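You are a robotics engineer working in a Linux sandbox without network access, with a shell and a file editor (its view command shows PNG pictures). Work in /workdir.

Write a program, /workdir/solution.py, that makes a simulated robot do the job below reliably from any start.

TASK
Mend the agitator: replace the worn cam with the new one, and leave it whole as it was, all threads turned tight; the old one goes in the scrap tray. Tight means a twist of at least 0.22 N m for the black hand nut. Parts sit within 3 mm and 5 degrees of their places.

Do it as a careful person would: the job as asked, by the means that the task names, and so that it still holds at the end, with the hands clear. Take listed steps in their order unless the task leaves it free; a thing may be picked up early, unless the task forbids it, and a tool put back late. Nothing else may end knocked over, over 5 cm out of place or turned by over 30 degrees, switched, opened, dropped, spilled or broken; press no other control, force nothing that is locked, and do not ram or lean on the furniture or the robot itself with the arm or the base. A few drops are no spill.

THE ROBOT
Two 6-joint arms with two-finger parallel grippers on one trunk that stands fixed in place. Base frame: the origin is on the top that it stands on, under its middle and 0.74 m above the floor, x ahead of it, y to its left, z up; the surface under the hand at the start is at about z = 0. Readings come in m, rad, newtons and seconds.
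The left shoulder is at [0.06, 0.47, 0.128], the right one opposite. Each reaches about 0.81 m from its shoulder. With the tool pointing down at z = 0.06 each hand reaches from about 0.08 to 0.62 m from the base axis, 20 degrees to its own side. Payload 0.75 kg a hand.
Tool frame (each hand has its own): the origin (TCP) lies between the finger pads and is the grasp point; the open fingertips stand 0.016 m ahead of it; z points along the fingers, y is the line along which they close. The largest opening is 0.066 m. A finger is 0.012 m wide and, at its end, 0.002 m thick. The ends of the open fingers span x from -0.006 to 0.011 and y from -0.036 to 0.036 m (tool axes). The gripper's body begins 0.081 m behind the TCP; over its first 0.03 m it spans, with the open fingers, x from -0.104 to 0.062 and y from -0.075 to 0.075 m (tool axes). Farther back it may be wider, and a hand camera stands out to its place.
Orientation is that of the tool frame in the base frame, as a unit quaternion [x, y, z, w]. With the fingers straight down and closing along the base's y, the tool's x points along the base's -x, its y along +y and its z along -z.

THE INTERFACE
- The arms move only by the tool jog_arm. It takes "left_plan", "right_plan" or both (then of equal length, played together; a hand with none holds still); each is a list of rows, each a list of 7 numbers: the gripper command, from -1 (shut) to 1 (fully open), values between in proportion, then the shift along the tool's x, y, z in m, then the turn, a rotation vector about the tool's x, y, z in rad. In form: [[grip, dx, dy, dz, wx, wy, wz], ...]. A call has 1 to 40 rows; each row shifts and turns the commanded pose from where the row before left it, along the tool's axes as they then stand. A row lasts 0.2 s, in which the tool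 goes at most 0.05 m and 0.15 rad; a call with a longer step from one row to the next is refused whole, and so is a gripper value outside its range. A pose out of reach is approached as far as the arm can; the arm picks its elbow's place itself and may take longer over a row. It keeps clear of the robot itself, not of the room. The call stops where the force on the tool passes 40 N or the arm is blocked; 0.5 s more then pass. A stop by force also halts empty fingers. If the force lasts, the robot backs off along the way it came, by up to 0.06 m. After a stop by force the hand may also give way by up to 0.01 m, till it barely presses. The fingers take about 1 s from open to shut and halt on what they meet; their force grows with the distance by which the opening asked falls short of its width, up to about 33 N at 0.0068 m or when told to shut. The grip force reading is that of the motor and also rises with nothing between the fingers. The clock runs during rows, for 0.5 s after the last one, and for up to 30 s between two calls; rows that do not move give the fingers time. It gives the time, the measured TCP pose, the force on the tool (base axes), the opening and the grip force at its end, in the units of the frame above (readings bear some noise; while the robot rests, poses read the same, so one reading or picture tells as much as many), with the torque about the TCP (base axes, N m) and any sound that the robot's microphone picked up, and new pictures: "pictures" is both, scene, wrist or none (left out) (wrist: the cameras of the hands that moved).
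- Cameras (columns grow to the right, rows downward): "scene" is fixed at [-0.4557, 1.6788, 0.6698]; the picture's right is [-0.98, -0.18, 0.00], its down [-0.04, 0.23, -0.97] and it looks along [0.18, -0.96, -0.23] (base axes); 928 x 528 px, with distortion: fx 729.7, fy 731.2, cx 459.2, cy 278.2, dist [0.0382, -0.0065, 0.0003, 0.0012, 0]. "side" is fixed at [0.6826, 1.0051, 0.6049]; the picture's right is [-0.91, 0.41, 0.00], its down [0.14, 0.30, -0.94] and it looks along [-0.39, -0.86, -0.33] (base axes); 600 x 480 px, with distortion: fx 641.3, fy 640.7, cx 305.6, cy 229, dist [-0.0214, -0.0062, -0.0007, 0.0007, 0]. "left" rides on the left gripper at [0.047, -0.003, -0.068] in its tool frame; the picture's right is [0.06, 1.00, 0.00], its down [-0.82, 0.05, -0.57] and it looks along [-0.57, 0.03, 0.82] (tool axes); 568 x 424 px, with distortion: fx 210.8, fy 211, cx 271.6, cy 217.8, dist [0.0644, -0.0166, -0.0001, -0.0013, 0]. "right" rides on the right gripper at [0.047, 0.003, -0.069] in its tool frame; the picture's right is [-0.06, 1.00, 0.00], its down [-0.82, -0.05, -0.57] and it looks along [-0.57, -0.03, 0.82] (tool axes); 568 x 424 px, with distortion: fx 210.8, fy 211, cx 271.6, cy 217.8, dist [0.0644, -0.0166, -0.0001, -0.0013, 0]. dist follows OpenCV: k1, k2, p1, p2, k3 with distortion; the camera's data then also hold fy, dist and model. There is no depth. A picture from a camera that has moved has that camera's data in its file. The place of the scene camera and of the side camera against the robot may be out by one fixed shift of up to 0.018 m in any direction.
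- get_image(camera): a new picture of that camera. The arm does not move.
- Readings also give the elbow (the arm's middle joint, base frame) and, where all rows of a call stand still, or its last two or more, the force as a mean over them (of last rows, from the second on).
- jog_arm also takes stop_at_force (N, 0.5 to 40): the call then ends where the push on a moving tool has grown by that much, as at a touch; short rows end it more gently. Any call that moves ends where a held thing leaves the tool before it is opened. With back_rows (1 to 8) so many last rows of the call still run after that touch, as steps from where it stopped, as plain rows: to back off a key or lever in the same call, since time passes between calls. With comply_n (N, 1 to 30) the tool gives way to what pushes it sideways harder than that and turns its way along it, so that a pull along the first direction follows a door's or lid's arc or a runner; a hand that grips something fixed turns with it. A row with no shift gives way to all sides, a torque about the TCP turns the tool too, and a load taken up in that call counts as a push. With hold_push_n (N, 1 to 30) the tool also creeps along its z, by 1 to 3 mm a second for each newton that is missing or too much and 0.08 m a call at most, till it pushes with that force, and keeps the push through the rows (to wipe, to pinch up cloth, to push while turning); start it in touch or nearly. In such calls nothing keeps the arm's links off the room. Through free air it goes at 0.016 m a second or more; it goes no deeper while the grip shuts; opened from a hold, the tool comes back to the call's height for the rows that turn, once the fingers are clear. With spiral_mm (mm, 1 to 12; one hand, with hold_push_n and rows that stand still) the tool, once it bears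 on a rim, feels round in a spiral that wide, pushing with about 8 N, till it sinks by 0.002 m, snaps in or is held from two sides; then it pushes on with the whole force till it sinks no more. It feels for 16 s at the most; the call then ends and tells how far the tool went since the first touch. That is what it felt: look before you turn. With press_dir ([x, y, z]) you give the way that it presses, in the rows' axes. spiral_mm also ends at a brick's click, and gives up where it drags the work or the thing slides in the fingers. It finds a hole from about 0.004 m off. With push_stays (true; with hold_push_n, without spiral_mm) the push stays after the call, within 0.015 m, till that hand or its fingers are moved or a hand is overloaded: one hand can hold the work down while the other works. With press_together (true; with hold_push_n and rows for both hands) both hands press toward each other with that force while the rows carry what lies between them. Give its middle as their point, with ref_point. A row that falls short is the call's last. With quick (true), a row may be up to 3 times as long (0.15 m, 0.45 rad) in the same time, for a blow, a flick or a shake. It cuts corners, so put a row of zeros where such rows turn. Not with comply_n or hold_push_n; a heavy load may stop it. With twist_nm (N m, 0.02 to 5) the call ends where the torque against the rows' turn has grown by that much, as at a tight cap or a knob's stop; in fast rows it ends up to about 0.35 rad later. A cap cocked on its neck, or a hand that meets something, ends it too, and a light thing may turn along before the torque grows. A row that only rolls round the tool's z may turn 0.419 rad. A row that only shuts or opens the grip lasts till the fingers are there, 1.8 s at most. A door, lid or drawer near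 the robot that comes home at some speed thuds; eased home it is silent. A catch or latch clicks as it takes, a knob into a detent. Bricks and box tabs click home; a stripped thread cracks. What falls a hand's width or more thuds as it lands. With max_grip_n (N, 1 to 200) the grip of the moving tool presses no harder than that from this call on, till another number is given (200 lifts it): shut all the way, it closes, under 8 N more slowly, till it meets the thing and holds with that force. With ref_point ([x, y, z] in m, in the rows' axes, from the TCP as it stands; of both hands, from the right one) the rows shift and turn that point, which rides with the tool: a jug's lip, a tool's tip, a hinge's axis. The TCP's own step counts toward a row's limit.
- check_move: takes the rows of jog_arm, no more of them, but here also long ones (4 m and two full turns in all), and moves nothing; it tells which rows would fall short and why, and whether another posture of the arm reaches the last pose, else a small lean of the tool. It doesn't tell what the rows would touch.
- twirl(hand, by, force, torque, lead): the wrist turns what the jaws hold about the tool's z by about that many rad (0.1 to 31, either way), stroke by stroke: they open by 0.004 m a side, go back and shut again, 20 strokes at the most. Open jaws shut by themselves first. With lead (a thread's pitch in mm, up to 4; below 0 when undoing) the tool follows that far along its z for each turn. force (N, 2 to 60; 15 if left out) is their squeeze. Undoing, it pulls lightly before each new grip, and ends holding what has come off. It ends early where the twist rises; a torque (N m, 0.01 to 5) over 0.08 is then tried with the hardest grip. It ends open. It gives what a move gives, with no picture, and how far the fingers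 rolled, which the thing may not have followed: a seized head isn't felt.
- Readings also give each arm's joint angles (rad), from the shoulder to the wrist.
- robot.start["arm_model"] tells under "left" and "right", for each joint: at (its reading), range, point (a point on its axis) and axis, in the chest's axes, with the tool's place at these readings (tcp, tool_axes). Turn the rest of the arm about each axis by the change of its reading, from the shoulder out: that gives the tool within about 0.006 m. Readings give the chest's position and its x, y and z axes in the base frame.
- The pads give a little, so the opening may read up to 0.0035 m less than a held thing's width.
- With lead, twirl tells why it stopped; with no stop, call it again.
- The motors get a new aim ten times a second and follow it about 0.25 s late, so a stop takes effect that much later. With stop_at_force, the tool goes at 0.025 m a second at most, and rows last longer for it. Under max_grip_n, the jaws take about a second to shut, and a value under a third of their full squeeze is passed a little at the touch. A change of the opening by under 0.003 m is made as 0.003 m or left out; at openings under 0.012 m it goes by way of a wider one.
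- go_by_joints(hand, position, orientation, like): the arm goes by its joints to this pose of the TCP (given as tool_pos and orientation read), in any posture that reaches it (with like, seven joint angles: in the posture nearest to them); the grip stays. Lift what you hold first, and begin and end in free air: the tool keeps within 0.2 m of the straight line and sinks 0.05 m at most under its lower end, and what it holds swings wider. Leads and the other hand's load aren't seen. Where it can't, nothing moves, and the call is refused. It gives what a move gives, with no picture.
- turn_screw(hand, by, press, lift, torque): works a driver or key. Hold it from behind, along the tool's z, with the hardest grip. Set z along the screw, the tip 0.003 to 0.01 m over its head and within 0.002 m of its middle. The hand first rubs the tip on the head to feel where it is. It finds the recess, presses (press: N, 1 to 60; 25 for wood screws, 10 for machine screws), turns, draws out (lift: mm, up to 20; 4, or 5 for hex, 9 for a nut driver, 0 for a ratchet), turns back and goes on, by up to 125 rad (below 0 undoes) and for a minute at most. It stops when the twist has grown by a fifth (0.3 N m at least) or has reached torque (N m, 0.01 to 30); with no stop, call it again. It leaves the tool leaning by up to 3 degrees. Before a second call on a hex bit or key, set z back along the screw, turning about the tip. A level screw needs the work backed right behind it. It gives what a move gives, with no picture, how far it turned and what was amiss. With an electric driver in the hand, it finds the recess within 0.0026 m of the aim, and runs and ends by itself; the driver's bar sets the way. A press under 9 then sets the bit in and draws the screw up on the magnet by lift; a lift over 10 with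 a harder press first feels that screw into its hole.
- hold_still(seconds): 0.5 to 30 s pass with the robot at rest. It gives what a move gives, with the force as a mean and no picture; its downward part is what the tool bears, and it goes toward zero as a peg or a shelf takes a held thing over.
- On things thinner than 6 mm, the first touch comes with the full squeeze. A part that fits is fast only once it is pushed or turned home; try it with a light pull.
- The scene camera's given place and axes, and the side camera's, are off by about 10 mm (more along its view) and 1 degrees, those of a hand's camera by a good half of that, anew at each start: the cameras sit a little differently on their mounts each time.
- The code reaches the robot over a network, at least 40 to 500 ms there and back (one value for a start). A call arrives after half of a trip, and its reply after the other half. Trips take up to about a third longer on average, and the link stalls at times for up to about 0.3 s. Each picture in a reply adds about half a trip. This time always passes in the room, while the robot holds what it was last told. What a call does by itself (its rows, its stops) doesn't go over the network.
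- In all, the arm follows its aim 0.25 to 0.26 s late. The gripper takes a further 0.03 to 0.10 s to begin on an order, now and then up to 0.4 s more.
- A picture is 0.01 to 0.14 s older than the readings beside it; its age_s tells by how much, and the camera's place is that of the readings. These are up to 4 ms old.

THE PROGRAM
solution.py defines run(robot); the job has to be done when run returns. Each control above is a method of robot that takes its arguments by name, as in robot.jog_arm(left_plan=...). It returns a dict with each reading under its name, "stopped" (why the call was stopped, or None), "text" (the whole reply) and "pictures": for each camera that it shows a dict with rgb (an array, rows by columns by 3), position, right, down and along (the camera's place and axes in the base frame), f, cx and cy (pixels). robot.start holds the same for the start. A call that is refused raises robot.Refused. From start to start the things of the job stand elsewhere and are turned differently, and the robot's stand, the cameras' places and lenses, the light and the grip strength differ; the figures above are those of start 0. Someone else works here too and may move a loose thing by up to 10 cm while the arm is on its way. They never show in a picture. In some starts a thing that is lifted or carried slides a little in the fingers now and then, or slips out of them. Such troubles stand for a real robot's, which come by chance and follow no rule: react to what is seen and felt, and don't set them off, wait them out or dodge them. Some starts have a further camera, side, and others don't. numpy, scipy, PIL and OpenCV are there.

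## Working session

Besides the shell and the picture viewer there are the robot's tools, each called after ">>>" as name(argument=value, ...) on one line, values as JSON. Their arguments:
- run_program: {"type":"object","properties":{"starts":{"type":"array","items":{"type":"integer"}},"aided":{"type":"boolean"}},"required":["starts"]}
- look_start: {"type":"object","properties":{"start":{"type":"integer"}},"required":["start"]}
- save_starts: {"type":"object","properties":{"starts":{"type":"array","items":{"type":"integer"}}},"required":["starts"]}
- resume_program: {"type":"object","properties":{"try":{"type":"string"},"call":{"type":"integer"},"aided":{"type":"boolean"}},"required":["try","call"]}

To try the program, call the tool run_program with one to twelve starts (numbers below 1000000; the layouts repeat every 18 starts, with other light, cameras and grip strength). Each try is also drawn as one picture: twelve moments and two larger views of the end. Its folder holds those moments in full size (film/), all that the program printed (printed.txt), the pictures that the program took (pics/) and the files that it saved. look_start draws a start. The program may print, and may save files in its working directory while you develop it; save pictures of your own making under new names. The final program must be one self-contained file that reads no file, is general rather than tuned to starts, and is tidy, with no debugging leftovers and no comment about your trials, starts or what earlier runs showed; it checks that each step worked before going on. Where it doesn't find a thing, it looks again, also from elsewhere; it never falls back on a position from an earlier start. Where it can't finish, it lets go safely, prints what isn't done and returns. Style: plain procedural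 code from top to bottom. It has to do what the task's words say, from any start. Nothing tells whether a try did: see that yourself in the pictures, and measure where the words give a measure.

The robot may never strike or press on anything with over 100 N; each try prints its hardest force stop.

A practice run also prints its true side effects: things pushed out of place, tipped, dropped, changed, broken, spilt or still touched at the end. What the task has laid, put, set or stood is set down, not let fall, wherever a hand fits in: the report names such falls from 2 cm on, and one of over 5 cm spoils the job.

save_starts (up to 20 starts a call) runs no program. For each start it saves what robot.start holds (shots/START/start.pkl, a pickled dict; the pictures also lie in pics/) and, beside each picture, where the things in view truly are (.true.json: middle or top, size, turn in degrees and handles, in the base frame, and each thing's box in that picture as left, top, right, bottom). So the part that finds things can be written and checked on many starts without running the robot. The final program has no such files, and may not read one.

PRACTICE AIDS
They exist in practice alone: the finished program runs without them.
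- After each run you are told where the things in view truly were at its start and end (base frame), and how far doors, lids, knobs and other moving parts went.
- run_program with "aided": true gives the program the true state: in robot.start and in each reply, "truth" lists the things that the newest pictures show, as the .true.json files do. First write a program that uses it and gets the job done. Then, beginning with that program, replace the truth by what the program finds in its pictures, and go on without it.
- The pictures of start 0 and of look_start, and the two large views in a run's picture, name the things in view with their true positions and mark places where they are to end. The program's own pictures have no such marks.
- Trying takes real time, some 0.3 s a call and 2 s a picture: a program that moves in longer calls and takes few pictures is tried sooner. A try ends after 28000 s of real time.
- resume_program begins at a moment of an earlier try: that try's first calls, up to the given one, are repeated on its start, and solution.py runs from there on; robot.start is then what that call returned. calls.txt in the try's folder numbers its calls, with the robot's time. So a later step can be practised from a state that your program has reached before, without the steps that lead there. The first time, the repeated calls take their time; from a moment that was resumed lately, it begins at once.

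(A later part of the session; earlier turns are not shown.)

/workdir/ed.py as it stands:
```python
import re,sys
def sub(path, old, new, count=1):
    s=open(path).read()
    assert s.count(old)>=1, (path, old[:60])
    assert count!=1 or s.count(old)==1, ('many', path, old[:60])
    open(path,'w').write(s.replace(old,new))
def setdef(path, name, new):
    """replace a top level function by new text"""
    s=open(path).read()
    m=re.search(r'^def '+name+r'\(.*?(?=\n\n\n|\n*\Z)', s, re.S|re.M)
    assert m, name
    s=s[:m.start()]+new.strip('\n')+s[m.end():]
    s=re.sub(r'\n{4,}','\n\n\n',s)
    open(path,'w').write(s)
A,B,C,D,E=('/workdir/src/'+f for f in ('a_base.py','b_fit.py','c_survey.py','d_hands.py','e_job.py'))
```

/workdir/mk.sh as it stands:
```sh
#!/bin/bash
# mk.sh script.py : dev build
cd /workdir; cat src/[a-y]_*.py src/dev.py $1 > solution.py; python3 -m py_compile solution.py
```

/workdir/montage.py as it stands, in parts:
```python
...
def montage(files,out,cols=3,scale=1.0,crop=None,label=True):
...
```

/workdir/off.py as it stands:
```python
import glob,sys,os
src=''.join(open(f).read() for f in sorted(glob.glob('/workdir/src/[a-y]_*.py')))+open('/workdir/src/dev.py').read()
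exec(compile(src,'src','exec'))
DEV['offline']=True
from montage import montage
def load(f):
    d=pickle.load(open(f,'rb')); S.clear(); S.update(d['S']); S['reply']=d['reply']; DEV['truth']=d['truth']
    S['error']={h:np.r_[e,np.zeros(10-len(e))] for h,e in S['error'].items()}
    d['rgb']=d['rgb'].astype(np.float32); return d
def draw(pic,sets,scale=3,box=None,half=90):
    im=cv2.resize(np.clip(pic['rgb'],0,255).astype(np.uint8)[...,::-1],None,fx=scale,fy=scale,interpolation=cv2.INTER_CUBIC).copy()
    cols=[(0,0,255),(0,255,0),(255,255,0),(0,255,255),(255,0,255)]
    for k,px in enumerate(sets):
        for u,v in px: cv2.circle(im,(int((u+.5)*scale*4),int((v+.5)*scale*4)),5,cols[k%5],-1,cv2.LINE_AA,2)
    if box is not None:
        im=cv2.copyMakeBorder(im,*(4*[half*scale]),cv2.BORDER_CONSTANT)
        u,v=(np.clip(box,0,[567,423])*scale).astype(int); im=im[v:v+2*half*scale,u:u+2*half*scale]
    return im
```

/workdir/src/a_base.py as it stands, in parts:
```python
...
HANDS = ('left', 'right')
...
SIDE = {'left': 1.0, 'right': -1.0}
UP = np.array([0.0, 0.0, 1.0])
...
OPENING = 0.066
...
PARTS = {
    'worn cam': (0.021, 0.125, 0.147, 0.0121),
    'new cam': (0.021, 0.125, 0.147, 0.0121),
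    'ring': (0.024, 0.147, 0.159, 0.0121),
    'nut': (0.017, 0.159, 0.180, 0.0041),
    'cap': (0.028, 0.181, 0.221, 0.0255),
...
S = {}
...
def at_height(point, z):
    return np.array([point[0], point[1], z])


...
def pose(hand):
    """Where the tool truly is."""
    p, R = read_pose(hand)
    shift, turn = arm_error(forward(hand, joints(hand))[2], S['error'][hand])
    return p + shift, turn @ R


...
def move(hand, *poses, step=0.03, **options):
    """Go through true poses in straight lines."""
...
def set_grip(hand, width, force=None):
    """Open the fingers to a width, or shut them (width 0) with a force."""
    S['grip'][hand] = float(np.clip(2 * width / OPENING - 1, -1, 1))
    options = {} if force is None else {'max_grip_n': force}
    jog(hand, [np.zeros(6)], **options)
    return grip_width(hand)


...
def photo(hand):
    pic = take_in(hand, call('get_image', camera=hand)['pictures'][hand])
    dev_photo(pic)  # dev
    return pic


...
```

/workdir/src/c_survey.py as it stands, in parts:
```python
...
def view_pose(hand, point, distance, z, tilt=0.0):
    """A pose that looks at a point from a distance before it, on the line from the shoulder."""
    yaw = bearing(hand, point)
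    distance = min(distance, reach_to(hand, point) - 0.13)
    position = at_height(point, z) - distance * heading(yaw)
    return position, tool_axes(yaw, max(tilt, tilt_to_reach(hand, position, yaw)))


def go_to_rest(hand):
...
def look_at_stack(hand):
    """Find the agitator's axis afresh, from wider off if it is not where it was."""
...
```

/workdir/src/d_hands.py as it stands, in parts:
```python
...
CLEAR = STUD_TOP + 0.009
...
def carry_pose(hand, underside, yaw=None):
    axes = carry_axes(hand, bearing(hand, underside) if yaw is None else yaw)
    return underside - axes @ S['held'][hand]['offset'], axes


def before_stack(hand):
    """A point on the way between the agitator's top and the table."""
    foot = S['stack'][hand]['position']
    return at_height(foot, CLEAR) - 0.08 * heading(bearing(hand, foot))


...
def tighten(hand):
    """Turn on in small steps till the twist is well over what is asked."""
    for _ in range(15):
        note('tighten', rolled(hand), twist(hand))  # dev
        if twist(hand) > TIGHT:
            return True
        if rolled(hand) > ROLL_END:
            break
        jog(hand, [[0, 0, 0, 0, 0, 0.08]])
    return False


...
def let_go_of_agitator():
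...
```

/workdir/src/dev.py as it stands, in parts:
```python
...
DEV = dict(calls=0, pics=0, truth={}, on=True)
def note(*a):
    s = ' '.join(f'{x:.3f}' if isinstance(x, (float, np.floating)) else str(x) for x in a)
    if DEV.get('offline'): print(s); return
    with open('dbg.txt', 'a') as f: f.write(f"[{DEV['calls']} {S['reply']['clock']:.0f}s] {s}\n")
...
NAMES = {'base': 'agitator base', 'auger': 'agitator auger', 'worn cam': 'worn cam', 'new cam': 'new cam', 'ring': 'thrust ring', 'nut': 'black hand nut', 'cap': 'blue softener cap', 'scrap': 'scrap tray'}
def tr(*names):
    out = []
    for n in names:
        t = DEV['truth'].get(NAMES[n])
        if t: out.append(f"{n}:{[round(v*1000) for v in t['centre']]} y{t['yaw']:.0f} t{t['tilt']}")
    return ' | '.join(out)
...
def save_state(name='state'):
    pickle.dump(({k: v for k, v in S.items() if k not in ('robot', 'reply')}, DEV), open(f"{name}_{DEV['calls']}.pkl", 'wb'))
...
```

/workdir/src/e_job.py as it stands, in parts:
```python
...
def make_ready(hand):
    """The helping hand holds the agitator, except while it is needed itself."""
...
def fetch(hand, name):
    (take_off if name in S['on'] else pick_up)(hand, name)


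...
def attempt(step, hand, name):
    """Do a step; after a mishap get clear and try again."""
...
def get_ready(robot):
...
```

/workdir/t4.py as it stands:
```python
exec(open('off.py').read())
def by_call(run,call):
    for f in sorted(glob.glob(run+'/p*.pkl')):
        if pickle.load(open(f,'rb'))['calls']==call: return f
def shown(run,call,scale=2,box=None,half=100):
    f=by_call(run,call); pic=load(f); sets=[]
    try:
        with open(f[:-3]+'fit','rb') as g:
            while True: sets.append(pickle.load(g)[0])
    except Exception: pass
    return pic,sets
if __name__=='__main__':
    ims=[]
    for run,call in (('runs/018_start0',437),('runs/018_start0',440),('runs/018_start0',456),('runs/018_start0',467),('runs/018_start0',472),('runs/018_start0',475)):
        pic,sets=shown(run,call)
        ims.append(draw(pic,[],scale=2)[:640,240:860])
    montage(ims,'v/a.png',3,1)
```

>>> run_program(starts=[19,20,21,22,25,26,28,32], aided=true)

```text
start 19: the program ran to its end; ended at 96 s after 78 calls; force stops 0; side effects: agitator auger is still touched; picture: runs/023_start19/film.png
truly, at the start (base frame, m): agitator base middle [0.243, 0.013, 0.096], turned -105.0 degrees; agitator auger middle [0.243, 0.013, 0.09], turned -105.0 degrees; new cam middle [0.295, 0.285, 0.016], turned -90.0 degrees; thrust ring middle [0.243, 0.013, 0.153], turned -105.0 degrees; black hand nut middle [0.243, 0.013, 0.169], turned -105.0 degrees; blue softener cap middle [0.243, 0.013, 0.201], turned -105.0 degrees; worn cam middle [0.243, 0.013, 0.136], turned -105.0 degrees; scrap tray top [0.286, -0.235, 0.005], turned -90.0 degrees; scrap tray middle [0.286, -0.235, 0.015], turned -90.0 degrees; spares tray middle [0.315, 0.24, 0.007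], turned -90.0 degrees; agitator leaflet middle [0.541, -0.028, 0.133], turned -91.0 degrees
truly, at the end (base frame, m): agitator base middle [0.245, 0.017, 0.096], turned -105.0 degrees; agitator auger middle [0.245, 0.017, 0.09], turned -105.0 degrees; new cam middle [0.295, 0.285, 0.016], turned -90.0 degrees; thrust ring middle [0.245, 0.017, 0.153], turned -105.0 degrees; black hand nut middle [0.245, 0.017, 0.169], turned -105.0 degrees; blue softener cap middle [0.088, 0.322, 0.027], turned -170.0 degrees; worn cam middle [0.245, 0.017, 0.136], turned -105.0 degrees; scrap tray top [0.286, -0.235, 0.005], turned -90.0 degrees; spares tray middle [0.315, 0.24, 0.007], turned -90.0 degrees; scrap tray middle [0.286, -0.235, 0.015], turned -90.0 degrees; agitator leaflet middle [0.541, -0.028, 0.133], turned -91.0 degrees
gave up the cap was not found

start 20: the program ran to its end; ended at 674 s after 522 calls; force stops 0; side effects: none; picture: runs/023_start20/film.png
truly, at the start (base frame, m): agitator base middle [0.228, -0.017, 0.096], turned -127.0 degrees; agitator auger middle [0.228, -0.017, 0.09], turned -127.0 degrees; new cam middle [0.295, 0.285, 0.016], turned -90.0 degrees; thrust ring middle [0.228, -0.017, 0.153], turned -127.0 degrees; black hand nut middle [0.228, -0.017, 0.169], turned -127.0 degrees; blue softener cap middle [0.228, -0.017, 0.201], turned -127.0 degrees; worn cam middle [0.228, -0.017, 0.136], turned -127.0 degrees; scrap tray top [0.307, -0.251, 0.005], turned -83.0 degrees; spares tray middle [0.315, 0.24, 0.007], turned -90.0 degrees; scrap tray middle [0.307, -0.251, 0.015], turned -83.0 degrees; agitator leaflet middle [0.528, -0.023, 0.133], turned -93.0 degrees
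truly, at the end (base frame, m): agitator base middle [0.231, -0.025, 0.096], turned -128.0 degrees; agitator auger middle [0.231, -0.025, 0.09], turned -129.0 degrees; new cam middle [0.231, -0.025, 0.136], turned -122.0 degrees; thrust ring middle [0.231, -0.025, 0.153], turned -129.0 degrees; black hand nut middle [0.231, -0.025, 0.169], turned -174.0 degrees; blue softener cap middle [0.231, -0.025, 0.201], turned -128.0 degrees; worn cam middle [0.307, -0.252, 0.016], turned -156.0 degrees; scrap tray top [0.307, -0.251, 0.005], turned -83.0 degrees; scrap tray middle [0.307, -0.251, 0.015], turned -83.0 degrees; spares tray middle [0.315, 0.24, 0.007], turned -90.0 degrees

start 21: the program ran to its end; ended at 801 s after 514 calls; force stops 0; side effects: none; picture: runs/023_start21/film.png
truly, at the start (base frame, m): agitator base middle [0.257, -0.001, 0.096], turned -78.0 degrees; agitator auger middle [0.257, -0.001, 0.09], turned -78.0 degrees; new cam middle [0.295, 0.285, 0.016], turned -90.0 degrees; thrust ring middle [0.257, -0.001, 0.153], turned -78.0 degrees; black hand nut middle [0.257, -0.001, 0.169], turned -78.0 degrees; blue softener cap middle [0.257, -0.001, 0.201], turned -78.0 degrees; worn cam middle [0.257, -0.001, 0.136], turned -78.0 degrees; scrap tray top [0.311, -0.236, 0.005], turned -82.0 degrees; spares tray middle [0.315, 0.24, 0.007], turned -90.0 degrees; scrap tray middle [0.311, -0.236, 0.015], turned -82.0 degrees; agitator leaflet middle [0.543, -0.047, 0.133], turned -91.0 degrees
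truly, at the end (base frame, m): agitator base middle [0.258, -0.007, 0.096], turned -76.0 degrees; agitator auger middle [0.259, -0.008, 0.09], turned -76.0 degrees; new cam middle [0.259, -0.007, 0.136], turned -117.0 degrees; thrust ring middle [0.258, -0.008, 0.153], turned -77.0 degrees; black hand nut middle [0.258, -0.007, 0.169], turned -133.0 degrees; blue softener cap middle [0.258, -0.007, 0.201], turned -78.0 degrees; worn cam middle [0.312, -0.237, 0.016], turned -101.0 degrees; scrap tray top [0.311, -0.236, 0.005], turned -82.0 degrees; scrap tray middle [0.311, -0.236, 0.015], turned -82.0 degrees; spares tray middle [0.315, 0.24, 0.007], turned -90.0 degrees

start 22: the program ran to its end; ended at 822 s after 530 calls; force stops 0; side effects: none; picture: runs/023_start22/film.png
truly, at the start (base frame, m): agitator base middle [0.185, -0.09, 0.096], turned -91.0 degrees; agitator auger middle [0.185, -0.09, 0.09], turned -91.0 degrees; new cam middle [0.245, 0.235, 0.016], turned -90.0 degrees; thrust ring middle [0.185, -0.09, 0.153], turned -91.0 degrees; black hand nut middle [0.185, -0.09, 0.169], turned -91.0 degrees; blue softener cap middle [0.185, -0.09, 0.201], turned -91.0 degrees; worn cam middle [0.185, -0.09, 0.136], turned -91.0 degrees; scrap tray top [0.243, -0.326, 0.005], turned -91.0 degrees; scrap tray middle [0.243, -0.326, 0.015], turned -91.0 degrees; agitator leaflet middle [0.477, -0.068, 0.133], turned -87.0 degrees; spares tray middle [0.265, 0.19, 0.007], turned -90.0 degrees
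truly, at the end (base frame, m): agitator base middle [0.189, -0.098, 0.096], turned -89.0 degrees; agitator auger middle [0.19, -0.099, 0.09], turned -86.0 degrees; new cam middle [0.189, -0.099, 0.136], turned -127.0 degrees; thrust ring middle [0.189, -0.098, 0.153], turned -90.0 degrees; black hand nut middle [0.189, -0.098, 0.169], turned -134.0 degrees; blue softener cap middle [0.189, -0.098, 0.201], turned -92.0 degrees; worn cam middle [0.243, -0.323, 0.016], turned -124.0 degrees; scrap tray top [0.243, -0.326, 0.005], turned -91.0 degrees; scrap tray middle [0.243, -0.326, 0.015], turned -91.0 degrees; spares tray middle [0.265, 0.19, 0.007], turned -90.0 degrees; agitator leaflet middle [0.477, -0.068, 0.133], turned -87.0 degrees

start 25: the program ran to its end; ended at 678 s after 511 calls; force stops 0; side effects: none; picture: runs/023_start25/film.png
truly, at the start (base frame, m): agitator base middle [0.173, 0.008, 0.096], turned -80.0 degrees; agitator auger middle [0.173, 0.008, 0.09], turned -80.0 degrees; new cam middle [0.195, 0.285, 0.016], turned -90.0 degrees; thrust ring middle [0.173, 0.008, 0.153], turned -80.0 degrees; black hand nut middle [0.173, 0.008, 0.169], turned -80.0 degrees; blue softener cap middle [0.173, 0.008, 0.201], turned -80.0 degrees; worn cam middle [0.173, 0.008, 0.136], turned -80.0 degrees; scrap tray top [0.199, -0.243, 0.005], turned -108.0 degrees; agitator leaflet middle [0.439, -0.041, 0.133], turned -88.0 degrees; scrap tray middle [0.199, -0.243, 0.015], turned -108.0 degrees; spares tray middle [0.215, 0.24, 0.007], turned -90.0 degrees
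truly, at the end (base frame, m): agitator base middle [0.177, 0.017, 0.096], turned -79.0 degrees; agitator auger middle [0.177, 0.017, 0.09], turned -78.0 degrees; new cam middle [0.177, 0.016, 0.136], turned -127.0 degrees; thrust ring middle [0.176, 0.017, 0.153], turned -76.0 degrees; black hand nut middle [0.177, 0.017, 0.169], turned -119.0 degrees; blue softener cap middle [0.177, 0.017, 0.201], turned -78.0 degrees; worn cam middle [0.2, -0.241, 0.016], turned -98.0 degrees; scrap tray top [0.199, -0.243, 0.005], turned -108.0 degrees; spares tray middle [0.215, 0.24, 0.007], turned -90.0 degrees; scrap tray middle [0.199, -0.243, 0.015], turned -108.0 degrees; agitator leaflet middle [0.439, -0.041, 0.133], turned -88.0 degrees

start 26: the program ran to its end; ended at 798 s after 529 calls; force stops 0; side effects: none; picture: runs/023_start26/film.png
truly, at the start (base frame, m): agitator base middle [0.196, -0.047, 0.096], turned -101.0 degrees; agitator auger middle [0.196, -0.047, 0.09], turned -101.0 degrees; new cam middle [0.245, 0.235, 0.016], turned -90.0 degrees; thrust ring middle [0.196, -0.047, 0.153], turned -101.0 degrees; black hand nut middle [0.196, -0.047, 0.169], turned -101.0 degrees; blue softener cap middle [0.196, -0.047, 0.201], turned -101.0 degrees; worn cam middle [0.196, -0.047, 0.136], turned -101.0 degrees; scrap tray top [0.26, -0.335, 0.005], turned -83.0 degrees; scrap tray middle [0.26, -0.335, 0.015], turned -83.0 degrees; agitator leaflet middle [0.489, -0.09, 0.133], turned -92.0 degrees; spares tray middle [0.265, 0.19, 0.007], turned -90.0 degrees
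truly, at the end (base frame, m): agitator base middle [0.197, -0.056, 0.096], turned -102.0 degrees; agitator auger middle [0.198, -0.056, 0.09], turned -102.0 degrees; new cam middle [0.198, -0.055, 0.136], turned -125.0 degrees; thrust ring middle [0.197, -0.055, 0.153], turned -107.0 degrees; black hand nut middle [0.197, -0.056, 0.169], turned -135.0 degrees; blue softener cap middle [0.197, -0.056, 0.201], turned -107.0 degrees; worn cam middle [0.259, -0.334, 0.016], turned -132.0 degrees; scrap tray top [0.26, -0.335, 0.005], turned -83.0 degrees; scrap tray middle [0.26, -0.335, 0.015], turned -83.0 degrees; spares tray middle [0.265, 0.19, 0.007], turned -90.0 degrees; agitator leaflet middle [0.489, -0.09, 0.133], turned -92.0 degrees

start 28: the program ran to its end; ended at 833 s after 508 calls; force stops 0; side effects: none; picture: runs/023_start28/film.png
truly, at the start (base frame, m): agitator base middle [0.182, -0.044, 0.096], turned -118.0 degrees; agitator auger middle [0.182, -0.044, 0.09], turned -118.0 degrees; new cam middle [0.295, 0.285, 0.016], turned -90.0 degrees; thrust ring middle [0.182, -0.044, 0.153], turned -118.0 degrees; black hand nut middle [0.182, -0.044, 0.169], turned -118.0 degrees; blue softener cap middle [0.182, -0.044, 0.201], turned -118.0 degrees; worn cam middle [0.182, -0.044, 0.136], turned -118.0 degrees; scrap tray top [0.307, -0.264, 0.005], turned -102.0 degrees; scrap tray middle [0.307, -0.264, 0.015], turned -102.0 degrees; agitator leaflet middle [0.54, -0.032, 0.133], turned -89.0 degrees; spares tray middle [0.315, 0.24, 0.007], turned -90.0 degrees
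truly, at the end (base frame, m): agitator base middle [0.19, -0.047, 0.096], turned -119.0 degrees; agitator auger middle [0.19, -0.047, 0.09], turned -118.0 degrees; new cam middle [0.19, -0.047, 0.136], turned -127.0 degrees; thrust ring middle [0.19, -0.047, 0.153], turned -111.0 degrees; black hand nut middle [0.19, -0.047, 0.169], turned -171.0 degrees; blue softener cap middle [0.19, -0.047, 0.201], turned -118.0 degrees; worn cam middle [0.31, -0.267, 0.016], turned -152.0 degrees; scrap tray top [0.307, -0.264, 0.005], turned -102.0 degrees; scrap tray middle [0.307, -0.264, 0.015], turned -102.0 degrees; spares tray middle [0.315, 0.24, 0.007], turned -90.0 degrees

start 32: the program ran to its end; ended at 634 s after 505 calls; force stops 0; side effects: none; picture: runs/023_start32/film.png
truly, at the start (base frame, m): agitator base middle [0.199, -0.01, 0.096], turned -123.0 degrees; agitator auger middle [0.199, -0.01, 0.09], turned -123.0 degrees; new cam middle [0.295, 0.285, 0.016], turned -90.0 degrees; thrust ring middle [0.199, -0.01, 0.153], turned -123.0 degrees; black hand nut middle [0.199, -0.01, 0.169], turned -123.0 degrees; blue softener cap middle [0.199, -0.01, 0.201], turned -123.0 degrees; worn cam middle [0.199, -0.01, 0.136], turned -123.0 degrees; scrap tray top [0.285, -0.279, 0.005], turned -87.0 degrees; agitator leaflet middle [0.526, -0.024, 0.133], turned -89.0 degrees; spares tray middle [0.315, 0.24, 0.007], turned -90.0 degrees; scrap tray middle [0.285, -0.279, 0.015], turned -87.0 degrees
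truly, at the end (base frame, m): agitator base middle [0.203, -0.021, 0.096], turned -121.0 degrees; agitator auger middle [0.204, -0.021, 0.09], turned -121.0 degrees; new cam middle [0.203, -0.022, 0.136], turned -126.0 degrees; thrust ring middle [0.204, -0.021, 0.153], turned -121.0 degrees; black hand nut middle [0.203, -0.021, 0.169], turned -170.0 degrees; blue softener cap middle [0.203, -0.021, 0.201], turned -122.0 degrees; worn cam middle [0.287, -0.28, 0.016], turned -155.0 degrees; scrap tray top [0.285, -0.279, 0.005], turned -87.0 degrees; scrap tray middle [0.285, -0.279, 0.015], turned -87.0 degrees; spares tray middle [0.315, 0.24, 0.007], turned -90.0 degrees; agitator leaflet middle [0.526, -0.024, 0.133], turned -89.0 degrees
  return _methods._mean(a, axis=axis, dtype=dtype,
  ret = um.true_divide(
```

```bash
cd /workdir
grep -h -A0 "TROUBLE" runs/023_start*/dbg.txt | cut -c1-150; echo; sed -n '18,200p' runs/023_start19/dbg.txt | grep -v creep | cut -c1-210 | head -40
```

```text
[57 70s] TROUBLE put_aside left cap the cap does not lie well in the fingers
--
[58 71s] TROUBLE put_aside left cap the cap slipped out of the fingers
--
[78 96s] TROUBLE put_aside left cap the cap was not found

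[23 25s] arm right [-0.   -0.08 -0.6   3.64 -1.56  3.66] [ 0.01 -0.05] -1.197 -0.124 at [242.55  22.11] worst 0.384
[24 29s] ===== put_aside left cap
[27 34s]    >> jog_arm {} ["right hand out of reach, approached as far as the arm can: row 9 (row 9: the arm can't take that pose from this posture; short by 0.007 m and 0.087 rad)"]
[33 44s] hold right [243.26  21.69 106.47] z [20.1  53.39] yaw 69.383 F [-2.3, -4.9, 3.6] Tz -0.030 w 47.800 32.800 
[34 47s] pressed right [244.28  23.4  105.94] z [19.93 53.69] yaw 69.643 F [-3.0, -7.2, 16.0] Tz -0.040 w 47.600 31.800 
[36 48s] spots [[127. 128.   0.]
 [175. 194.   0.]
 [103. 194.   0.]]
[43 58s] stack left (array([246.76,  11.1 ,   0.48]), array([0.01, 0.03]), np.float64(0.85), 199) base:[245, 15, 96] y-105 t0
[50 65s] shut left [246.66  12.18 208.42] z [ 0.93 -4.41] yaw -67.755 F [2.7, -5.7, -0.3] Tz -0.010 w 52.800 32.900 cap:[245, 15, 201] y-105 t0 | base:[245, 15, 96] y-105 t0
[53 67s]    >> jog_arm {} ['heard: pop']
[57 70s] TROUBLE put_aside left cap the cap does not lie well in the fingers
[58 71s]    >> jog_arm {} ['heard: thud', 'stopped in row 1 (left hand): the held thing left the tool; the commanded pose is now the measured one']
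[58 71s] TROUBLE put_aside left cap the cap slipped out of the fingers
[63 78s] recovered ['worn cam', 'ring', 'nut'] cap:[88, 322, 27] y-170 t90 | base:[245, 17, 96] y-105 t0
[66 84s] spots [[124. 131.   0.]
 [172. 194.   0.]
 [100. 197.   0.]]
[68 86s] see cap None cap:[88, 322, 27] y-170 t90
[70 88s] see cap None cap:[88, 322, 27] y-170 t90
[72 90s] see cap None cap:[88, 322, 27] y-170 t90
[74 92s] see cap None cap:[88, 322, 27] y-170 t90
[76 94s] see cap None cap:[88, 322, 27] y-170 t90
[78 96s] see cap None cap:[88, 322, 27] y-170 t90
[78 96s] TROUBLE put_aside left cap the cap was not found
[78 96s] GAVE UP py", line 1520, in run
    work()
    ~~~~^^
  File "solution.py", line 1466, in work
    attempt(step, hand, name)
    ~~~~~~~^^^^^^^^^^^^^^^^^^
  File "solution.py", line 1435, in attempt
    step(hand, name)
    ~~~~^^^^^^^^^^^^
  File "solution.py", line 1378, in put_aside
    fetch(hand, name)
    ~~~~~^^^^^^^^^^^^
  File "solution.py", line 1367, in fetch
    (take_off if name in S['on'] else pick_up)(hand, name)
    ~~~~~~~~~~~~~~~~~~~~~~~~~~~~~~~~~~~~~~~~~~^^^^^^^^^^^^
```

```bash
cd /workdir && for s in 20 21 22 25 26 28 32; do echo "== $s"; grep -h "tighten\|stroke [5-9]" runs/023_start$s/dbg.txt | awk '{if($3=="stroke") printf "S%s:%s/%s ",$4,$5,$6; else printf "%s ",$5}'; echo; grep -h "put on" runs/023_start$s/dbg.txt | sed -e 's/.*put on //' -e 's/ [a-z ]*:\[.*//' | tr '\n' ';'; echo; grep -h ">>" runs/023_start$s/dbg.txt | sed -e 's/.*} //' -e 's/[-0-9.]\+/#/g' | cut -c1-130 | sort | uniq -c | grep -v "pop\|snap\|touch\|twist"; done
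```

```text
== 20
S5:2.850/0.109 S6:0.379/-0.481 -0.481 0.560 
new cam 125.003;ring 147.835;nut 166.668;cap 182.790;
      4 ["stopped in row # (right hand): the force on the tool changed by as much as was asked; the commanded pose now lies on the row's l
      1 ['stopped in row # (right hand): the torque grew by the amount asked; the commanded pose is now the measured one']
== 21
S5:2.848/0.111 S6:0.997/-0.290 -0.290 0.622 
new cam 124.677;ring 147.923;nut 167.491;cap 183.329;
      4 ["stopped in row # (right hand): the force on the tool changed by as much as was asked; the commanded pose now lies on the row's l
      1 ['stopped in row # (right hand): the torque grew by the amount asked; the commanded pose is now the measured one']
== 22
S5:2.854/0.105 S6:0.452/-0.429 -0.429 0.534 
new cam 123.828;ring 147.190;nut 166.699;cap 183.459;
      4 ["stopped in row # (right hand): the force on the tool changed by as much as was asked; the commanded pose now lies on the row's l
      1 ['stopped in row # (right hand): the torque grew by the amount asked; the commanded pose is now the measured one']
== 25
S5:2.859/0.075 S6:0.773/-0.430 -0.430 0.689 
new cam 124.986;ring 147.404;nut 166.662;cap 183.123;
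      3 ["stopped in row # (left hand): the force on the tool changed by as much as was asked; the commanded pose now lies on the row's li
      1 ["stopped in row # (right hand): the force on the tool changed by as much as was asked; the commanded pose now lies on the row's l
      1 ['stopped in row # (left hand): the torque grew by the amount asked; the commanded pose is now the measured one']
== 26
S5:2.845/0.104 S6:0.380/-0.426 -0.426 0.561 
new cam 124.312;ring 147.179;nut 166.311;cap 182.422;
      4 ["stopped in row # (right hand): the force on the tool changed by as much as was asked; the commanded pose now lies on the row's l
      1 ['stopped in row # (right hand): the torque grew by the amount asked; the commanded pose is now the measured one']
== 28
S5:2.840/0.108 S6:0.442/-0.436 -0.436 0.509 
new cam 125.346;ring 147.452;nut 167.020;cap 183.592;
      1 ["left hand out of reach, approached as far as the arm can: row # (row #: the arm can't take that pose from this posture; short by
      4 ["stopped in row # (right hand): the force on the tool changed by as much as was asked; the commanded pose now lies on the row's l
      1 ['stopped in row # (right hand): the torque grew by the amount asked; the commanded pose is now the measured one']
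== 32
S5:2.855/0.123 S6:0.440/-0.441 -0.441 0.510 
new cam 124.786;ring 148.075;nut 167.087;cap 182.982;
      8 ["left hand out of reach, approached as far as the arm can: row # (row #: the arm can't take that pose from this posture; short by
      4 ["stopped in row # (right hand): the force on the tool changed by as much as was asked; the commanded pose now lies on the row's l
      1 ['stopped in row # (right hand): the torque grew by the amount asked; the commanded pose is now the measured one']
```

```bash
cd /workdir && grep -A12 "^\[50 " runs/023_start19/dbg.txt | cut -c1-150 | head -12; sed -n 52,59p runs/023_start19/calls.txt; cat > t7.py <<'E'
exec(open('t4.py').read().split("if __name__")[0])
ims=[]
for call in (57,63,68,70):
    f=by_call('runs/023_start19',call); pic=load(f); print(call, pic['width'], pic['truth'].get('blue softener cap'), pic['tool'][0])
    ims.append(draw(pic,[],scale=1))
montage(ims,'v/a.png',2,1)
E
python3 t7.py
```

```text
[50 65s] shut left [246.66  12.18 208.42] z [ 0.93 -4.41] yaw -67.755 F [2.7, -5.7, -0.3] Tz -0.010 w 52.800 32.900 cap:[245, 15, 201] y-105 t0 | base
[51 65s]      creep 181.2 [-0.67 -0.21] lag 4.8 [-4.16 -0.82] Fz -11.700
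[52 66s]      creep 181.6 [-2.02 -0.21] lag 9.4 [-3.49 -0.89] Fz -18.100
[53 67s]    >> jog_arm {} ['heard: pop']
[53 67s]      creep 192.1 [-1.48 -0.3 ] lag 0.0 [-3.75 -0.83] Fz -2.900
[54 68s]      creep 201.1 [-0.72 -0.51] lag 0.0 [-4.2  -0.63] Fz -3.100
[57 70s] TROUBLE put_aside left cap the cap does not lie well in the fingers
[58 71s]    >> jog_arm {} ['heard: thud', 'stopped in row 1 (left hand): the held thing left the tool; the commanded pose is now the measured one']
[58 71s] TROUBLE put_aside left cap the cap slipped out of the fingers
[63 78s] recovered ['worn cam', 'ring', 'nut'] cap:[88, 322, 27] y-170 t90 | base:[245, 17, 96] y-105 t0
[66 84s] spots [[124. 131.   0.]
 [172. 194.   0.]
52 66.1 s jog_arm
53 66.8 s jog_arm
54 67.6 s jog_arm
55 68.4 s jog_arm
56 69.5 s jog_arm
57 69.6 s get_image
58 70.7 s jog_arm
59 72.2 s jog_arm
57 0.0534 {'name': 'blue softener cap', 'centre': [0.215, 0.091, 0.12], 'size': [0.056, 0.053, 0.04], 'yaw': -104.0, 'tilt': 11, 'foot_top_z': [0.093, 0.147]} [0.22 0.09 0.23]
63 0.0661 {'name': 'blue softener cap', 'centre': [0.088, 0.322, 0.027], 'size': [0.056, 0.053, 0.04], 'yaw': -170.0, 'tilt': 90, 'foot_top_z': [-0.011, 0.065]} [0.24 0.03 0.25]
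68 0.0661 {'name': 'blue softener cap', 'centre': [0.088, 0.322, 0.027], 'size': [0.056, 0.053, 0.04], 'yaw': -170.0, 'tilt': 90, 'foot_top_z': [-0.011, 0.065]} [0.2  0.12 0.25]
70 0.0661 {'name': 'blue softener cap', 'centre': [0.088, 0.322, 0.027], 'size': [0.056, 0.053, 0.04], 'yaw': -170.0, 'tilt': 90, 'foot_top_z': [-0.011, 0.065]} [0.23 0.3  0.25]
```

View /workdir/v/a.png

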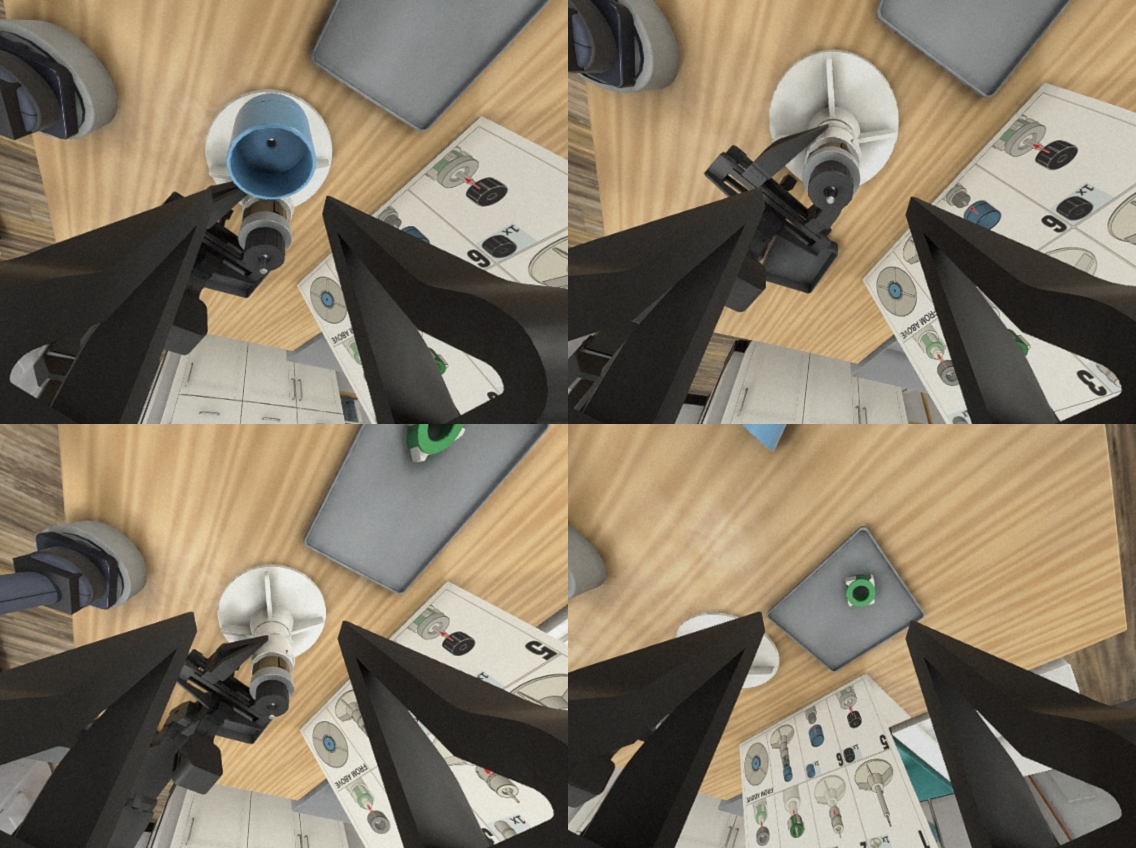

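```bash
cd /workdir
python3 - <<'EOF'
exec(open('/workdir/ed.py').read())
sub(D,"for _ in range(15):\n        note('tighten'","for _ in range(40):\n        note('tighten'")
sub(D,"[[0, 0, 0, 0, 0, 0.08]]","[[0, 0, 0, 0, 0, 0.03]]")
EOF
grep -h " held " runs/023_start{20,21,22,25,26,28,32}/dbg.txt | sed -e 's/^\[[0-9]* [0-9]*s\] held //' | python3 -c "
import sys,re,numpy as np
from collections import defaultdict
d=defaultdict(list)
for l in sys.stdin:
    n=l.split('[')[0].strip(); v=[float(x) for x in re.findall(r'-?\d+\.?\d*',l)]
    d[n].append(v)
np.set_printoptions(precision=1,suppress=True,linewidth=200)
for n,v in d.items():
    v=np.array(v); print(n,len(v),'min',v.min(0),'max',v.max(0))
"; grep -h "over tray\|\] tray" runs/023_start{20,21,22,25,26,28,32}/dbg.txt | cut -d']' -f2- | cut -c1-70 | paste - - - | cut -c1-200
cat > h2.py <<'E'
def drop_step(hand, name):
    make_ready(hand)
    if name in S['on'] or (name == 'new cam' and name not in S['place']):
        if name == 'new cam':
            look_at_stack(hand)
        fetch(hand, name)
        k = RNG.integers(4)
        b, spot = before_stack(hand), S['spots'][0]
        where = [0.5 * (b + at_height(S['stack'][hand]['position'], CLEAR + .01)), b, 0.5 * (b + spot + 0.1 * UP), spot + 0.08 * UP][k]
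        move(hand, carry_pose(hand, at_height(pose(hand)[0], max(.12, pose(hand)[0][2] - .025))), carry_pose(hand, b))
        move(hand, carry_pose(hand, where))
        del S['held'][hand]
        set_grip(hand, OPENING)
        call('hold_still', seconds=3)
        photo(hand)
        note('DROP', name, k, where * 1e3, tr(name))


def run(robot):
    global RNG
    try:
        get_ready(robot)
        RNG = np.random.default_rng(int(S['stack']['left']['position'][0] * 1e7))
        w = S['worker']
        for hand, name in ((w, 'cap'), (w, 'nut'), (w, 'ring'), ('right', 'worn cam'), ('left', 'new cam')):
            attempt(drop_step, hand, name)
        let_go_of_agitator()
        save_state()
        for hand in HANDS:
            for x, y in ((0.3, 0.42), (0.25, 0.28), (0.32, 0.15), (0.33, 0.0), (0.2, 0.1), (0.1, 0.1), (0.06, 0.22), (0.1, 0.32)):
                move(hand, view_pose(hand, np.array([x, y * SIDE[hand], 0]), 0.04, 0.28))
                photo(hand)
            for name in PARTS:
                c = np.array(DEV['truth'][NAMES[name]]['centre'])
                if c[2] > -0.02 and c[1] * SIDE[hand] > -0.03 and c[0] < .42 and np.linalg.norm(c[:2]) > .13:
                    move(hand, view_pose(hand, c, 0.02, 0.25))
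                    photo(hand)
                    note('CLOSE', name, tr(name))
            go_to_rest(hand)
        note('DONE', tr(*PARTS, 'base'))
    except Exception as t:
        import traceback
        note('GAVE UP', traceback.format_exc()[-700:])
        print('gave up', t)
E
./mk.sh h2.py
```

```text
cap 29 min [-1.8 -0.4 23.6 -5.8 -1.3  0.6 48.  29.9 48.7 64.5] max [ 0.7  0.7 27.1  3.4  1.3  0.9 75.  47.  73.3 93.8]
nut 33 min [-2.3 -0.2 22.7 -0.8 -0.6  0.6 55.  32.  32.5 32.3] max [ 2.9  0.2 27.3  2.8  2.9  0.9 85.  67.4 66.9 65.4]
ring 30 min [ -2.5  -0.3  20.   -1.1  -1.    0.6  70.  115.8 119.  117. ] max [  0.3   0.3  24.9   4.7   2.    0.8  94.  153.6 155.  153. ]
worn cam 14 min [-3.4 -0.6 22.2 -2.5 -1.2  0.6 66.  87.8 75.6 54.8] max [  0.7   0.2  26.8   2.5   2.    0.8  89.  112.4  96.5  70.3]
new cam 21 min [ -1.3  -0.2  21.5 -20.9  -1.9   0.5  59.   47.7  94.2  56.6] max [  4.3   0.6  28.4   1.1   0.9   0.7  78.   90.5 145.1  99.5]
 tray [ 307.87 -234.37    5.  ] scrap:[307, -251, 15] y-83 t0	 over tray 0 394 699	 tray [ 306.96 -233.87    5.  ] scrap:[307, -251, 15] y-83 t0
 tray [ 314.43 -236.57    5.  ] scrap:[311, -236, 15] y-82 t0	 over tray 0 498 699	 tray [ 313.75 -236.5     5.  ] scrap:[311, -236, 15] y-82 t0
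 tray [ 244.9  -328.97    5.  ] scrap:[243, -326, 15] y-91 t0	 over tray 0 469 701	 tray [ 244.89 -329.46    5.  ] scrap:[243, -326, 15] y-91 t0
 tray [ 201.94 -246.      5.  ] scrap:[199, -243, 15] y-108 t0	 over tray 0 466 699	 tray [ 201.94 -246.      5.  ] scrap:[199, -243, 15] y-108 t0
 tray [ 255.18 -333.11    5.  ] scrap:[260, -335, 15] y-83 t0	 over tray 0 495 703	 tray [ 255.34 -333.1     5.  ] scrap:[260, -335, 15] y-83 t0
 tray [ 308.9  -262.35    5.  ] scrap:[307, -264, 15] y-102 t0	 over tray 0 523 701	 tray [ 309.25 -260.62    5.  ] scrap:[307, -264, 15] y-102 t0
 tray [ 298.4 -284.7    5. ] scrap:[285, -279, 15] y-87 t0	 over tray 0 500 701	 tray [ 298.84 -283.74    5.  ] scrap:[285, -279, 15] y-87 t0
```

>>> run_program(starts=[41,42,45,47,49,51,52], aided=true)

```text
start 41: the program ran to its end; ended at 365 s after 280 calls; force stops 0; side effects: worn cam was dropped, not set down; picture: runs/024_start41/film.png
truly, at the start (base frame, m): agitator base middle [0.18, -0.115, 0.096], turned -80.0 degrees; agitator auger middle [0.18, -0.115, 0.09], turned -80.0 degrees; new cam middle [0.245, 0.235, 0.016], turned -90.0 degrees; thrust ring middle [0.18, -0.115, 0.153], turned -80.0 degrees; black hand nut middle [0.18, -0.115, 0.169], turned -80.0 degrees; blue softener cap middle [0.18, -0.115, 0.201], turned -80.0 degrees; worn cam middle [0.18, -0.115, 0.136], turned -80.0 degrees; scrap tray top [0.263, -0.328, 0.005], turned -93.0 degrees; scrap tray middle [0.263, -0.328, 0.015], turned -93.0 degrees; agitator leaflet middle [0.479, -0.036, 0.133], turned -95.0 degrees; spares tray middle [0.265, 0.19, 0.007], turned -90.0 degrees
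truly, at the end (base frame, m): agitator base middle [0.18, -0.118, 0.096], turned -80.0 degrees; agitator auger middle [0.181, -0.118, 0.09], turned -80.0 degrees; new cam middle [0.051, 0.149, 0.011], turned 107.0 degrees; thrust ring middle [0.014, -0.176, 0.023], turned -116.0 degrees; black hand nut middle [0.244, -0.239, 0.011], turned -143.0 degrees; blue softener cap middle [0.15, -0.272, 0.02], turned 3.0 degrees; worn cam middle [0.19, -0.241, 0.023], turned -7.0 degrees; scrap tray top [0.263, -0.33, 0.005], turned -92.0 degrees; scrap tray middle [0.263, -0.33, 0.015], turned -92.0 degrees; spares tray middle [0.265, 0.19, 0.007], turned -90.0 degrees

start 42: the program ran to its end; ended at 412 s after 291 calls; force stops 0; side effects: worn cam was dropped, not set down; picture: runs/024_start42/film.png
truly, at the start (base frame, m): agitator base middle [0.252, 0.007, 0.096], turned -109.0 degrees; agitator auger middle [0.252, 0.007, 0.09], turned -109.0 degrees; new cam middle [0.245, 0.285, 0.016], turned -90.0 degrees; thrust ring middle [0.252, 0.007, 0.153], turned -109.0 degrees; black hand nut middle [0.252, 0.007, 0.169], turned -109.0 degrees; blue softener cap middle [0.252, 0.007, 0.201], turned -109.0 degrees; worn cam middle [0.252, 0.007, 0.136], turned -109.0 degrees; scrap tray top [0.242, -0.277, 0.005], turned -75.0 degrees; agitator leaflet middle [0.494, -0.036, 0.133], turned -90.0 degrees; spares tray middle [0.265, 0.24, 0.007], turned -90.0 degrees; scrap tray middle [0.242, -0.277, 0.015], turned -75.0 degrees
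truly, at the end (base frame, m): agitator base middle [0.254, 0.013, 0.096], turned -107.0 degrees; agitator auger middle [0.255, 0.014, 0.09], turned -107.0 degrees; new cam middle [0.251, 0.119, 0.021], turned -137.0 degrees; thrust ring middle [0.149, 0.13, 0.006], turned -116.0 degrees; black hand nut middle [0.372, 0.104, 0.016], turned 29.0 degrees; blue softener cap middle [0.187, 0.107, 0.027], turned -119.0 degrees; worn cam middle [0.134, -0.098, 0.011], turned 160.0 degrees; scrap tray top [0.242, -0.277, 0.005], turned -75.0 degrees; scrap tray middle [0.242, -0.277, 0.015], turned -75.0 degrees; spares tray middle [0.265, 0.241, 0.007], turned -90.0 degrees

start 45: the program ran to its end; ended at 401 s after 278 calls; force stops 0; side effects: worn cam was dropped, not set down; picture: runs/024_start45/film.png
truly, at the start (base frame, m): agitator base middle [0.2, -0.002, 0.096], turned -108.0 degrees; agitator auger middle [0.2, -0.002, 0.09], turned -108.0 degrees; new cam middle [0.295, 0.285, 0.016], turned -90.0 degrees; thrust ring middle [0.2, -0.002, 0.153], turned -108.0 degrees; black hand nut middle [0.2, -0.002, 0.169], turned -108.0 degrees; blue softener cap middle [0.2, -0.002, 0.201], turned -108.0 degrees; worn cam middle [0.2, -0.002, 0.136], turned -108.0 degrees; scrap tray top [0.278, -0.26, 0.005], turned -75.0 degrees; spares tray middle [0.315, 0.24, 0.007], turned -90.0 degrees; scrap tray middle [0.278, -0.26, 0.015], turned -75.0 degrees; agitator leaflet middle [0.537, -0.052, 0.133], turned -88.0 degrees
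truly, at the end (base frame, m):

start 47: the program ran to its end; ended at 407 s after 283 calls; force stops 0; side effects: worn cam was dropped, not set down; picture: runs/024_start47/film.png
truly, at the start (base frame, m): agitator base middle [0.204, -0.049, 0.096], turned -84.0 degrees; agitator auger middle [0.204, -0.049, 0.09], turned -84.0 degrees; new cam middle [0.195, 0.285, 0.016], turned -90.0 degrees; thrust ring middle [0.204, -0.049, 0.153], turned -84.0 degrees; black hand nut middle [0.204, -0.049, 0.169], turned -84.0 degrees; blue softener cap middle [0.204, -0.049, 0.201], turned -84.0 degrees; worn cam middle [0.204, -0.049, 0.136], turned -84.0 degrees; scrap tray top [0.215, -0.27, 0.005], turned -76.0 degrees; agitator leaflet middle [0.415, -0.05, 0.133], turned -90.0 degrees; scrap tray middle [0.215, -0.27, 0.015], turned -76.0 degrees; spares tray middle [0.215, 0.24, 0.007], turned -90.0 degrees
truly, at the end (base frame, m):

start 49: the program ran to its end; ended at 441 s after 291 calls; force stops 0; side effects: worn cam was dropped, not set down; picture: runs/024_start49/film.png
truly, at the start (base frame, m): agitator base middle [0.26, 0.025, 0.096], turned -89.0 degrees; agitator auger middle [0.26, 0.025, 0.09], turned -89.0 degrees; new cam middle [0.245, 0.335, 0.016], turned -90.0 degrees; thrust ring middle [0.26, 0.025, 0.153], turned -89.0 degrees; black hand nut middle [0.26, 0.025, 0.169], turned -89.0 degrees; blue softener cap middle [0.26, 0.025, 0.201], turned -89.0 degrees; worn cam middle [0.26, 0.025, 0.136], turned -89.0 degrees; scrap tray top [0.245, -0.17, 0.005], turned -110.0 degrees; scrap tray middle [0.245, -0.17, 0.015], turned -110.0 degrees; agitator leaflet middle [0.485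, 0.007, 0.133], turned -88.0 degrees; spares tray middle [0.265, 0.29, 0.007], turned -90.0 degrees
truly, at the end (base frame, m): 
  return _methods._mean(a, axis=axis, dtype=dtype,
  ret = um.true_divide(

start 51: the program ran to its end; ended at 451 s after 272 calls; force stops 0; side effects: worn cam was dropped, not set down; picture: runs/024_start51/film.png
truly, at the start (base frame, m): agitator base middle [0.23, -0.024, 0.096], turned -139.0 degrees; agitator auger middle [0.23, -0.024, 0.09], turned -139.0 degrees; new cam middle [0.295, 0.285, 0.016], turned -90.0 degrees; thrust ring middle [0.23, -0.024, 0.153], turned -139.0 degrees; black hand nut middle [0.23, -0.024, 0.169], turned -139.0 degrees; blue softener cap middle [0.23, -0.024, 0.201], turned -139.0 degrees; worn cam middle [0.23, -0.024, 0.136], turned -139.0 degrees; scrap tray top [0.292, -0.264, 0.005], turned -67.0 degrees; scrap tray middle [0.292, -0.264, 0.015], turned -67.0 degrees; agitator leaflet middle [0.527, -0.047, 0.133], turned -93.0 degrees; spares tray middle [0.315, 0.24, 0.007], turned -90.0 degrees
truly, at the end (base frame, m): agitator base middle [0.233, -0.029, 0.096], turned -139.0 degrees; agitator auger middle [0.233, -0.029, 0.09], turned -139.0 degrees; new cam middle [0.101, 0.248, 0.011], turned -155.0 degrees; thrust ring middle [0.153, -0.111, 0.006], turned 11.0 degrees; black hand nut middle [0.083, -0.276, 0.011], turned 151.0 degrees; blue softener cap middle [0.093, -0.337, 0.027], turned 100.0 degrees; worn cam middle [0.191, -0.295, 0.011], turned -22.0 degrees; scrap tray top [0.292, -0.264, 0.005], turned -67.0 degrees; scrap tray middle [0.292, -0.264, 0.015], turned -67.0 degrees; spares tray middle [0.315, 0.24, 0.007], turned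 -90.0 degrees

start 52: the program ran to its end; ended at 464 s after 294 calls; force stops 0; side effects: worn cam was dropped, not set down; picture: runs/024_start52/film.png
truly, at the start (base frame, m): agitator base middle [0.207, 0.004, 0.096], turned -108.0 degrees; agitator auger middle [0.207, 0.004, 0.09], turned -108.0 degrees; new cam middle [0.195, 0.285, 0.016], turned -90.0 degrees; thrust ring middle [0.207, 0.004, 0.153], turned -108.0 degrees; black hand nut middle [0.207, 0.004, 0.169], turned -108.0 degrees; blue softener cap middle [0.207, 0.004, 0.201], turned -108.0 degrees; worn cam middle [0.207, 0.004, 0.136], turned -108.0 degrees; scrap tray top [0.191, -0.283, 0.005], turned -77.0 degrees; agitator leaflet middle [0.442, -0.02, 0.133], turned -90.0 degrees; spares tray middle [0.215, 0.24, 0.007], turned -90.0 degrees; scrap tray middle [0.191, -0.283, 0.015], turned -77.0 degrees
truly, at the end (base frame, m): agitator base middle [0.209, 0.007, 0.096], turned -108.0 degrees; agitator auger middle [0.209, 0.007, 0.09], turned -112.0 degrees; new cam middle [-0.017, -0.088, 0.011], turned -141.0 degrees; thrust ring middle [0.158, 0.223, 0.011], turned -80.0 degrees; black hand nut middle [0.316, 0.023, 0.016], turned -68.0 degrees; blue softener cap middle [0.098, 0.174, 0.02], turned -91.0 degrees; worn cam middle [0.242, -0.153, 0.021], turned -92.0 degrees; scrap tray top [0.191, -0.285, 0.005], turned -78.0 degrees; scrap tray middle [0.191, -0.285, 0.015], turned -78.0 degrees; spares tray middle [0.215, 0.24, 0.007], turned -90.0 degrees; agitator leaflet middle [0.442, -0.02, 0.133], turned -90.0 degrees
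```

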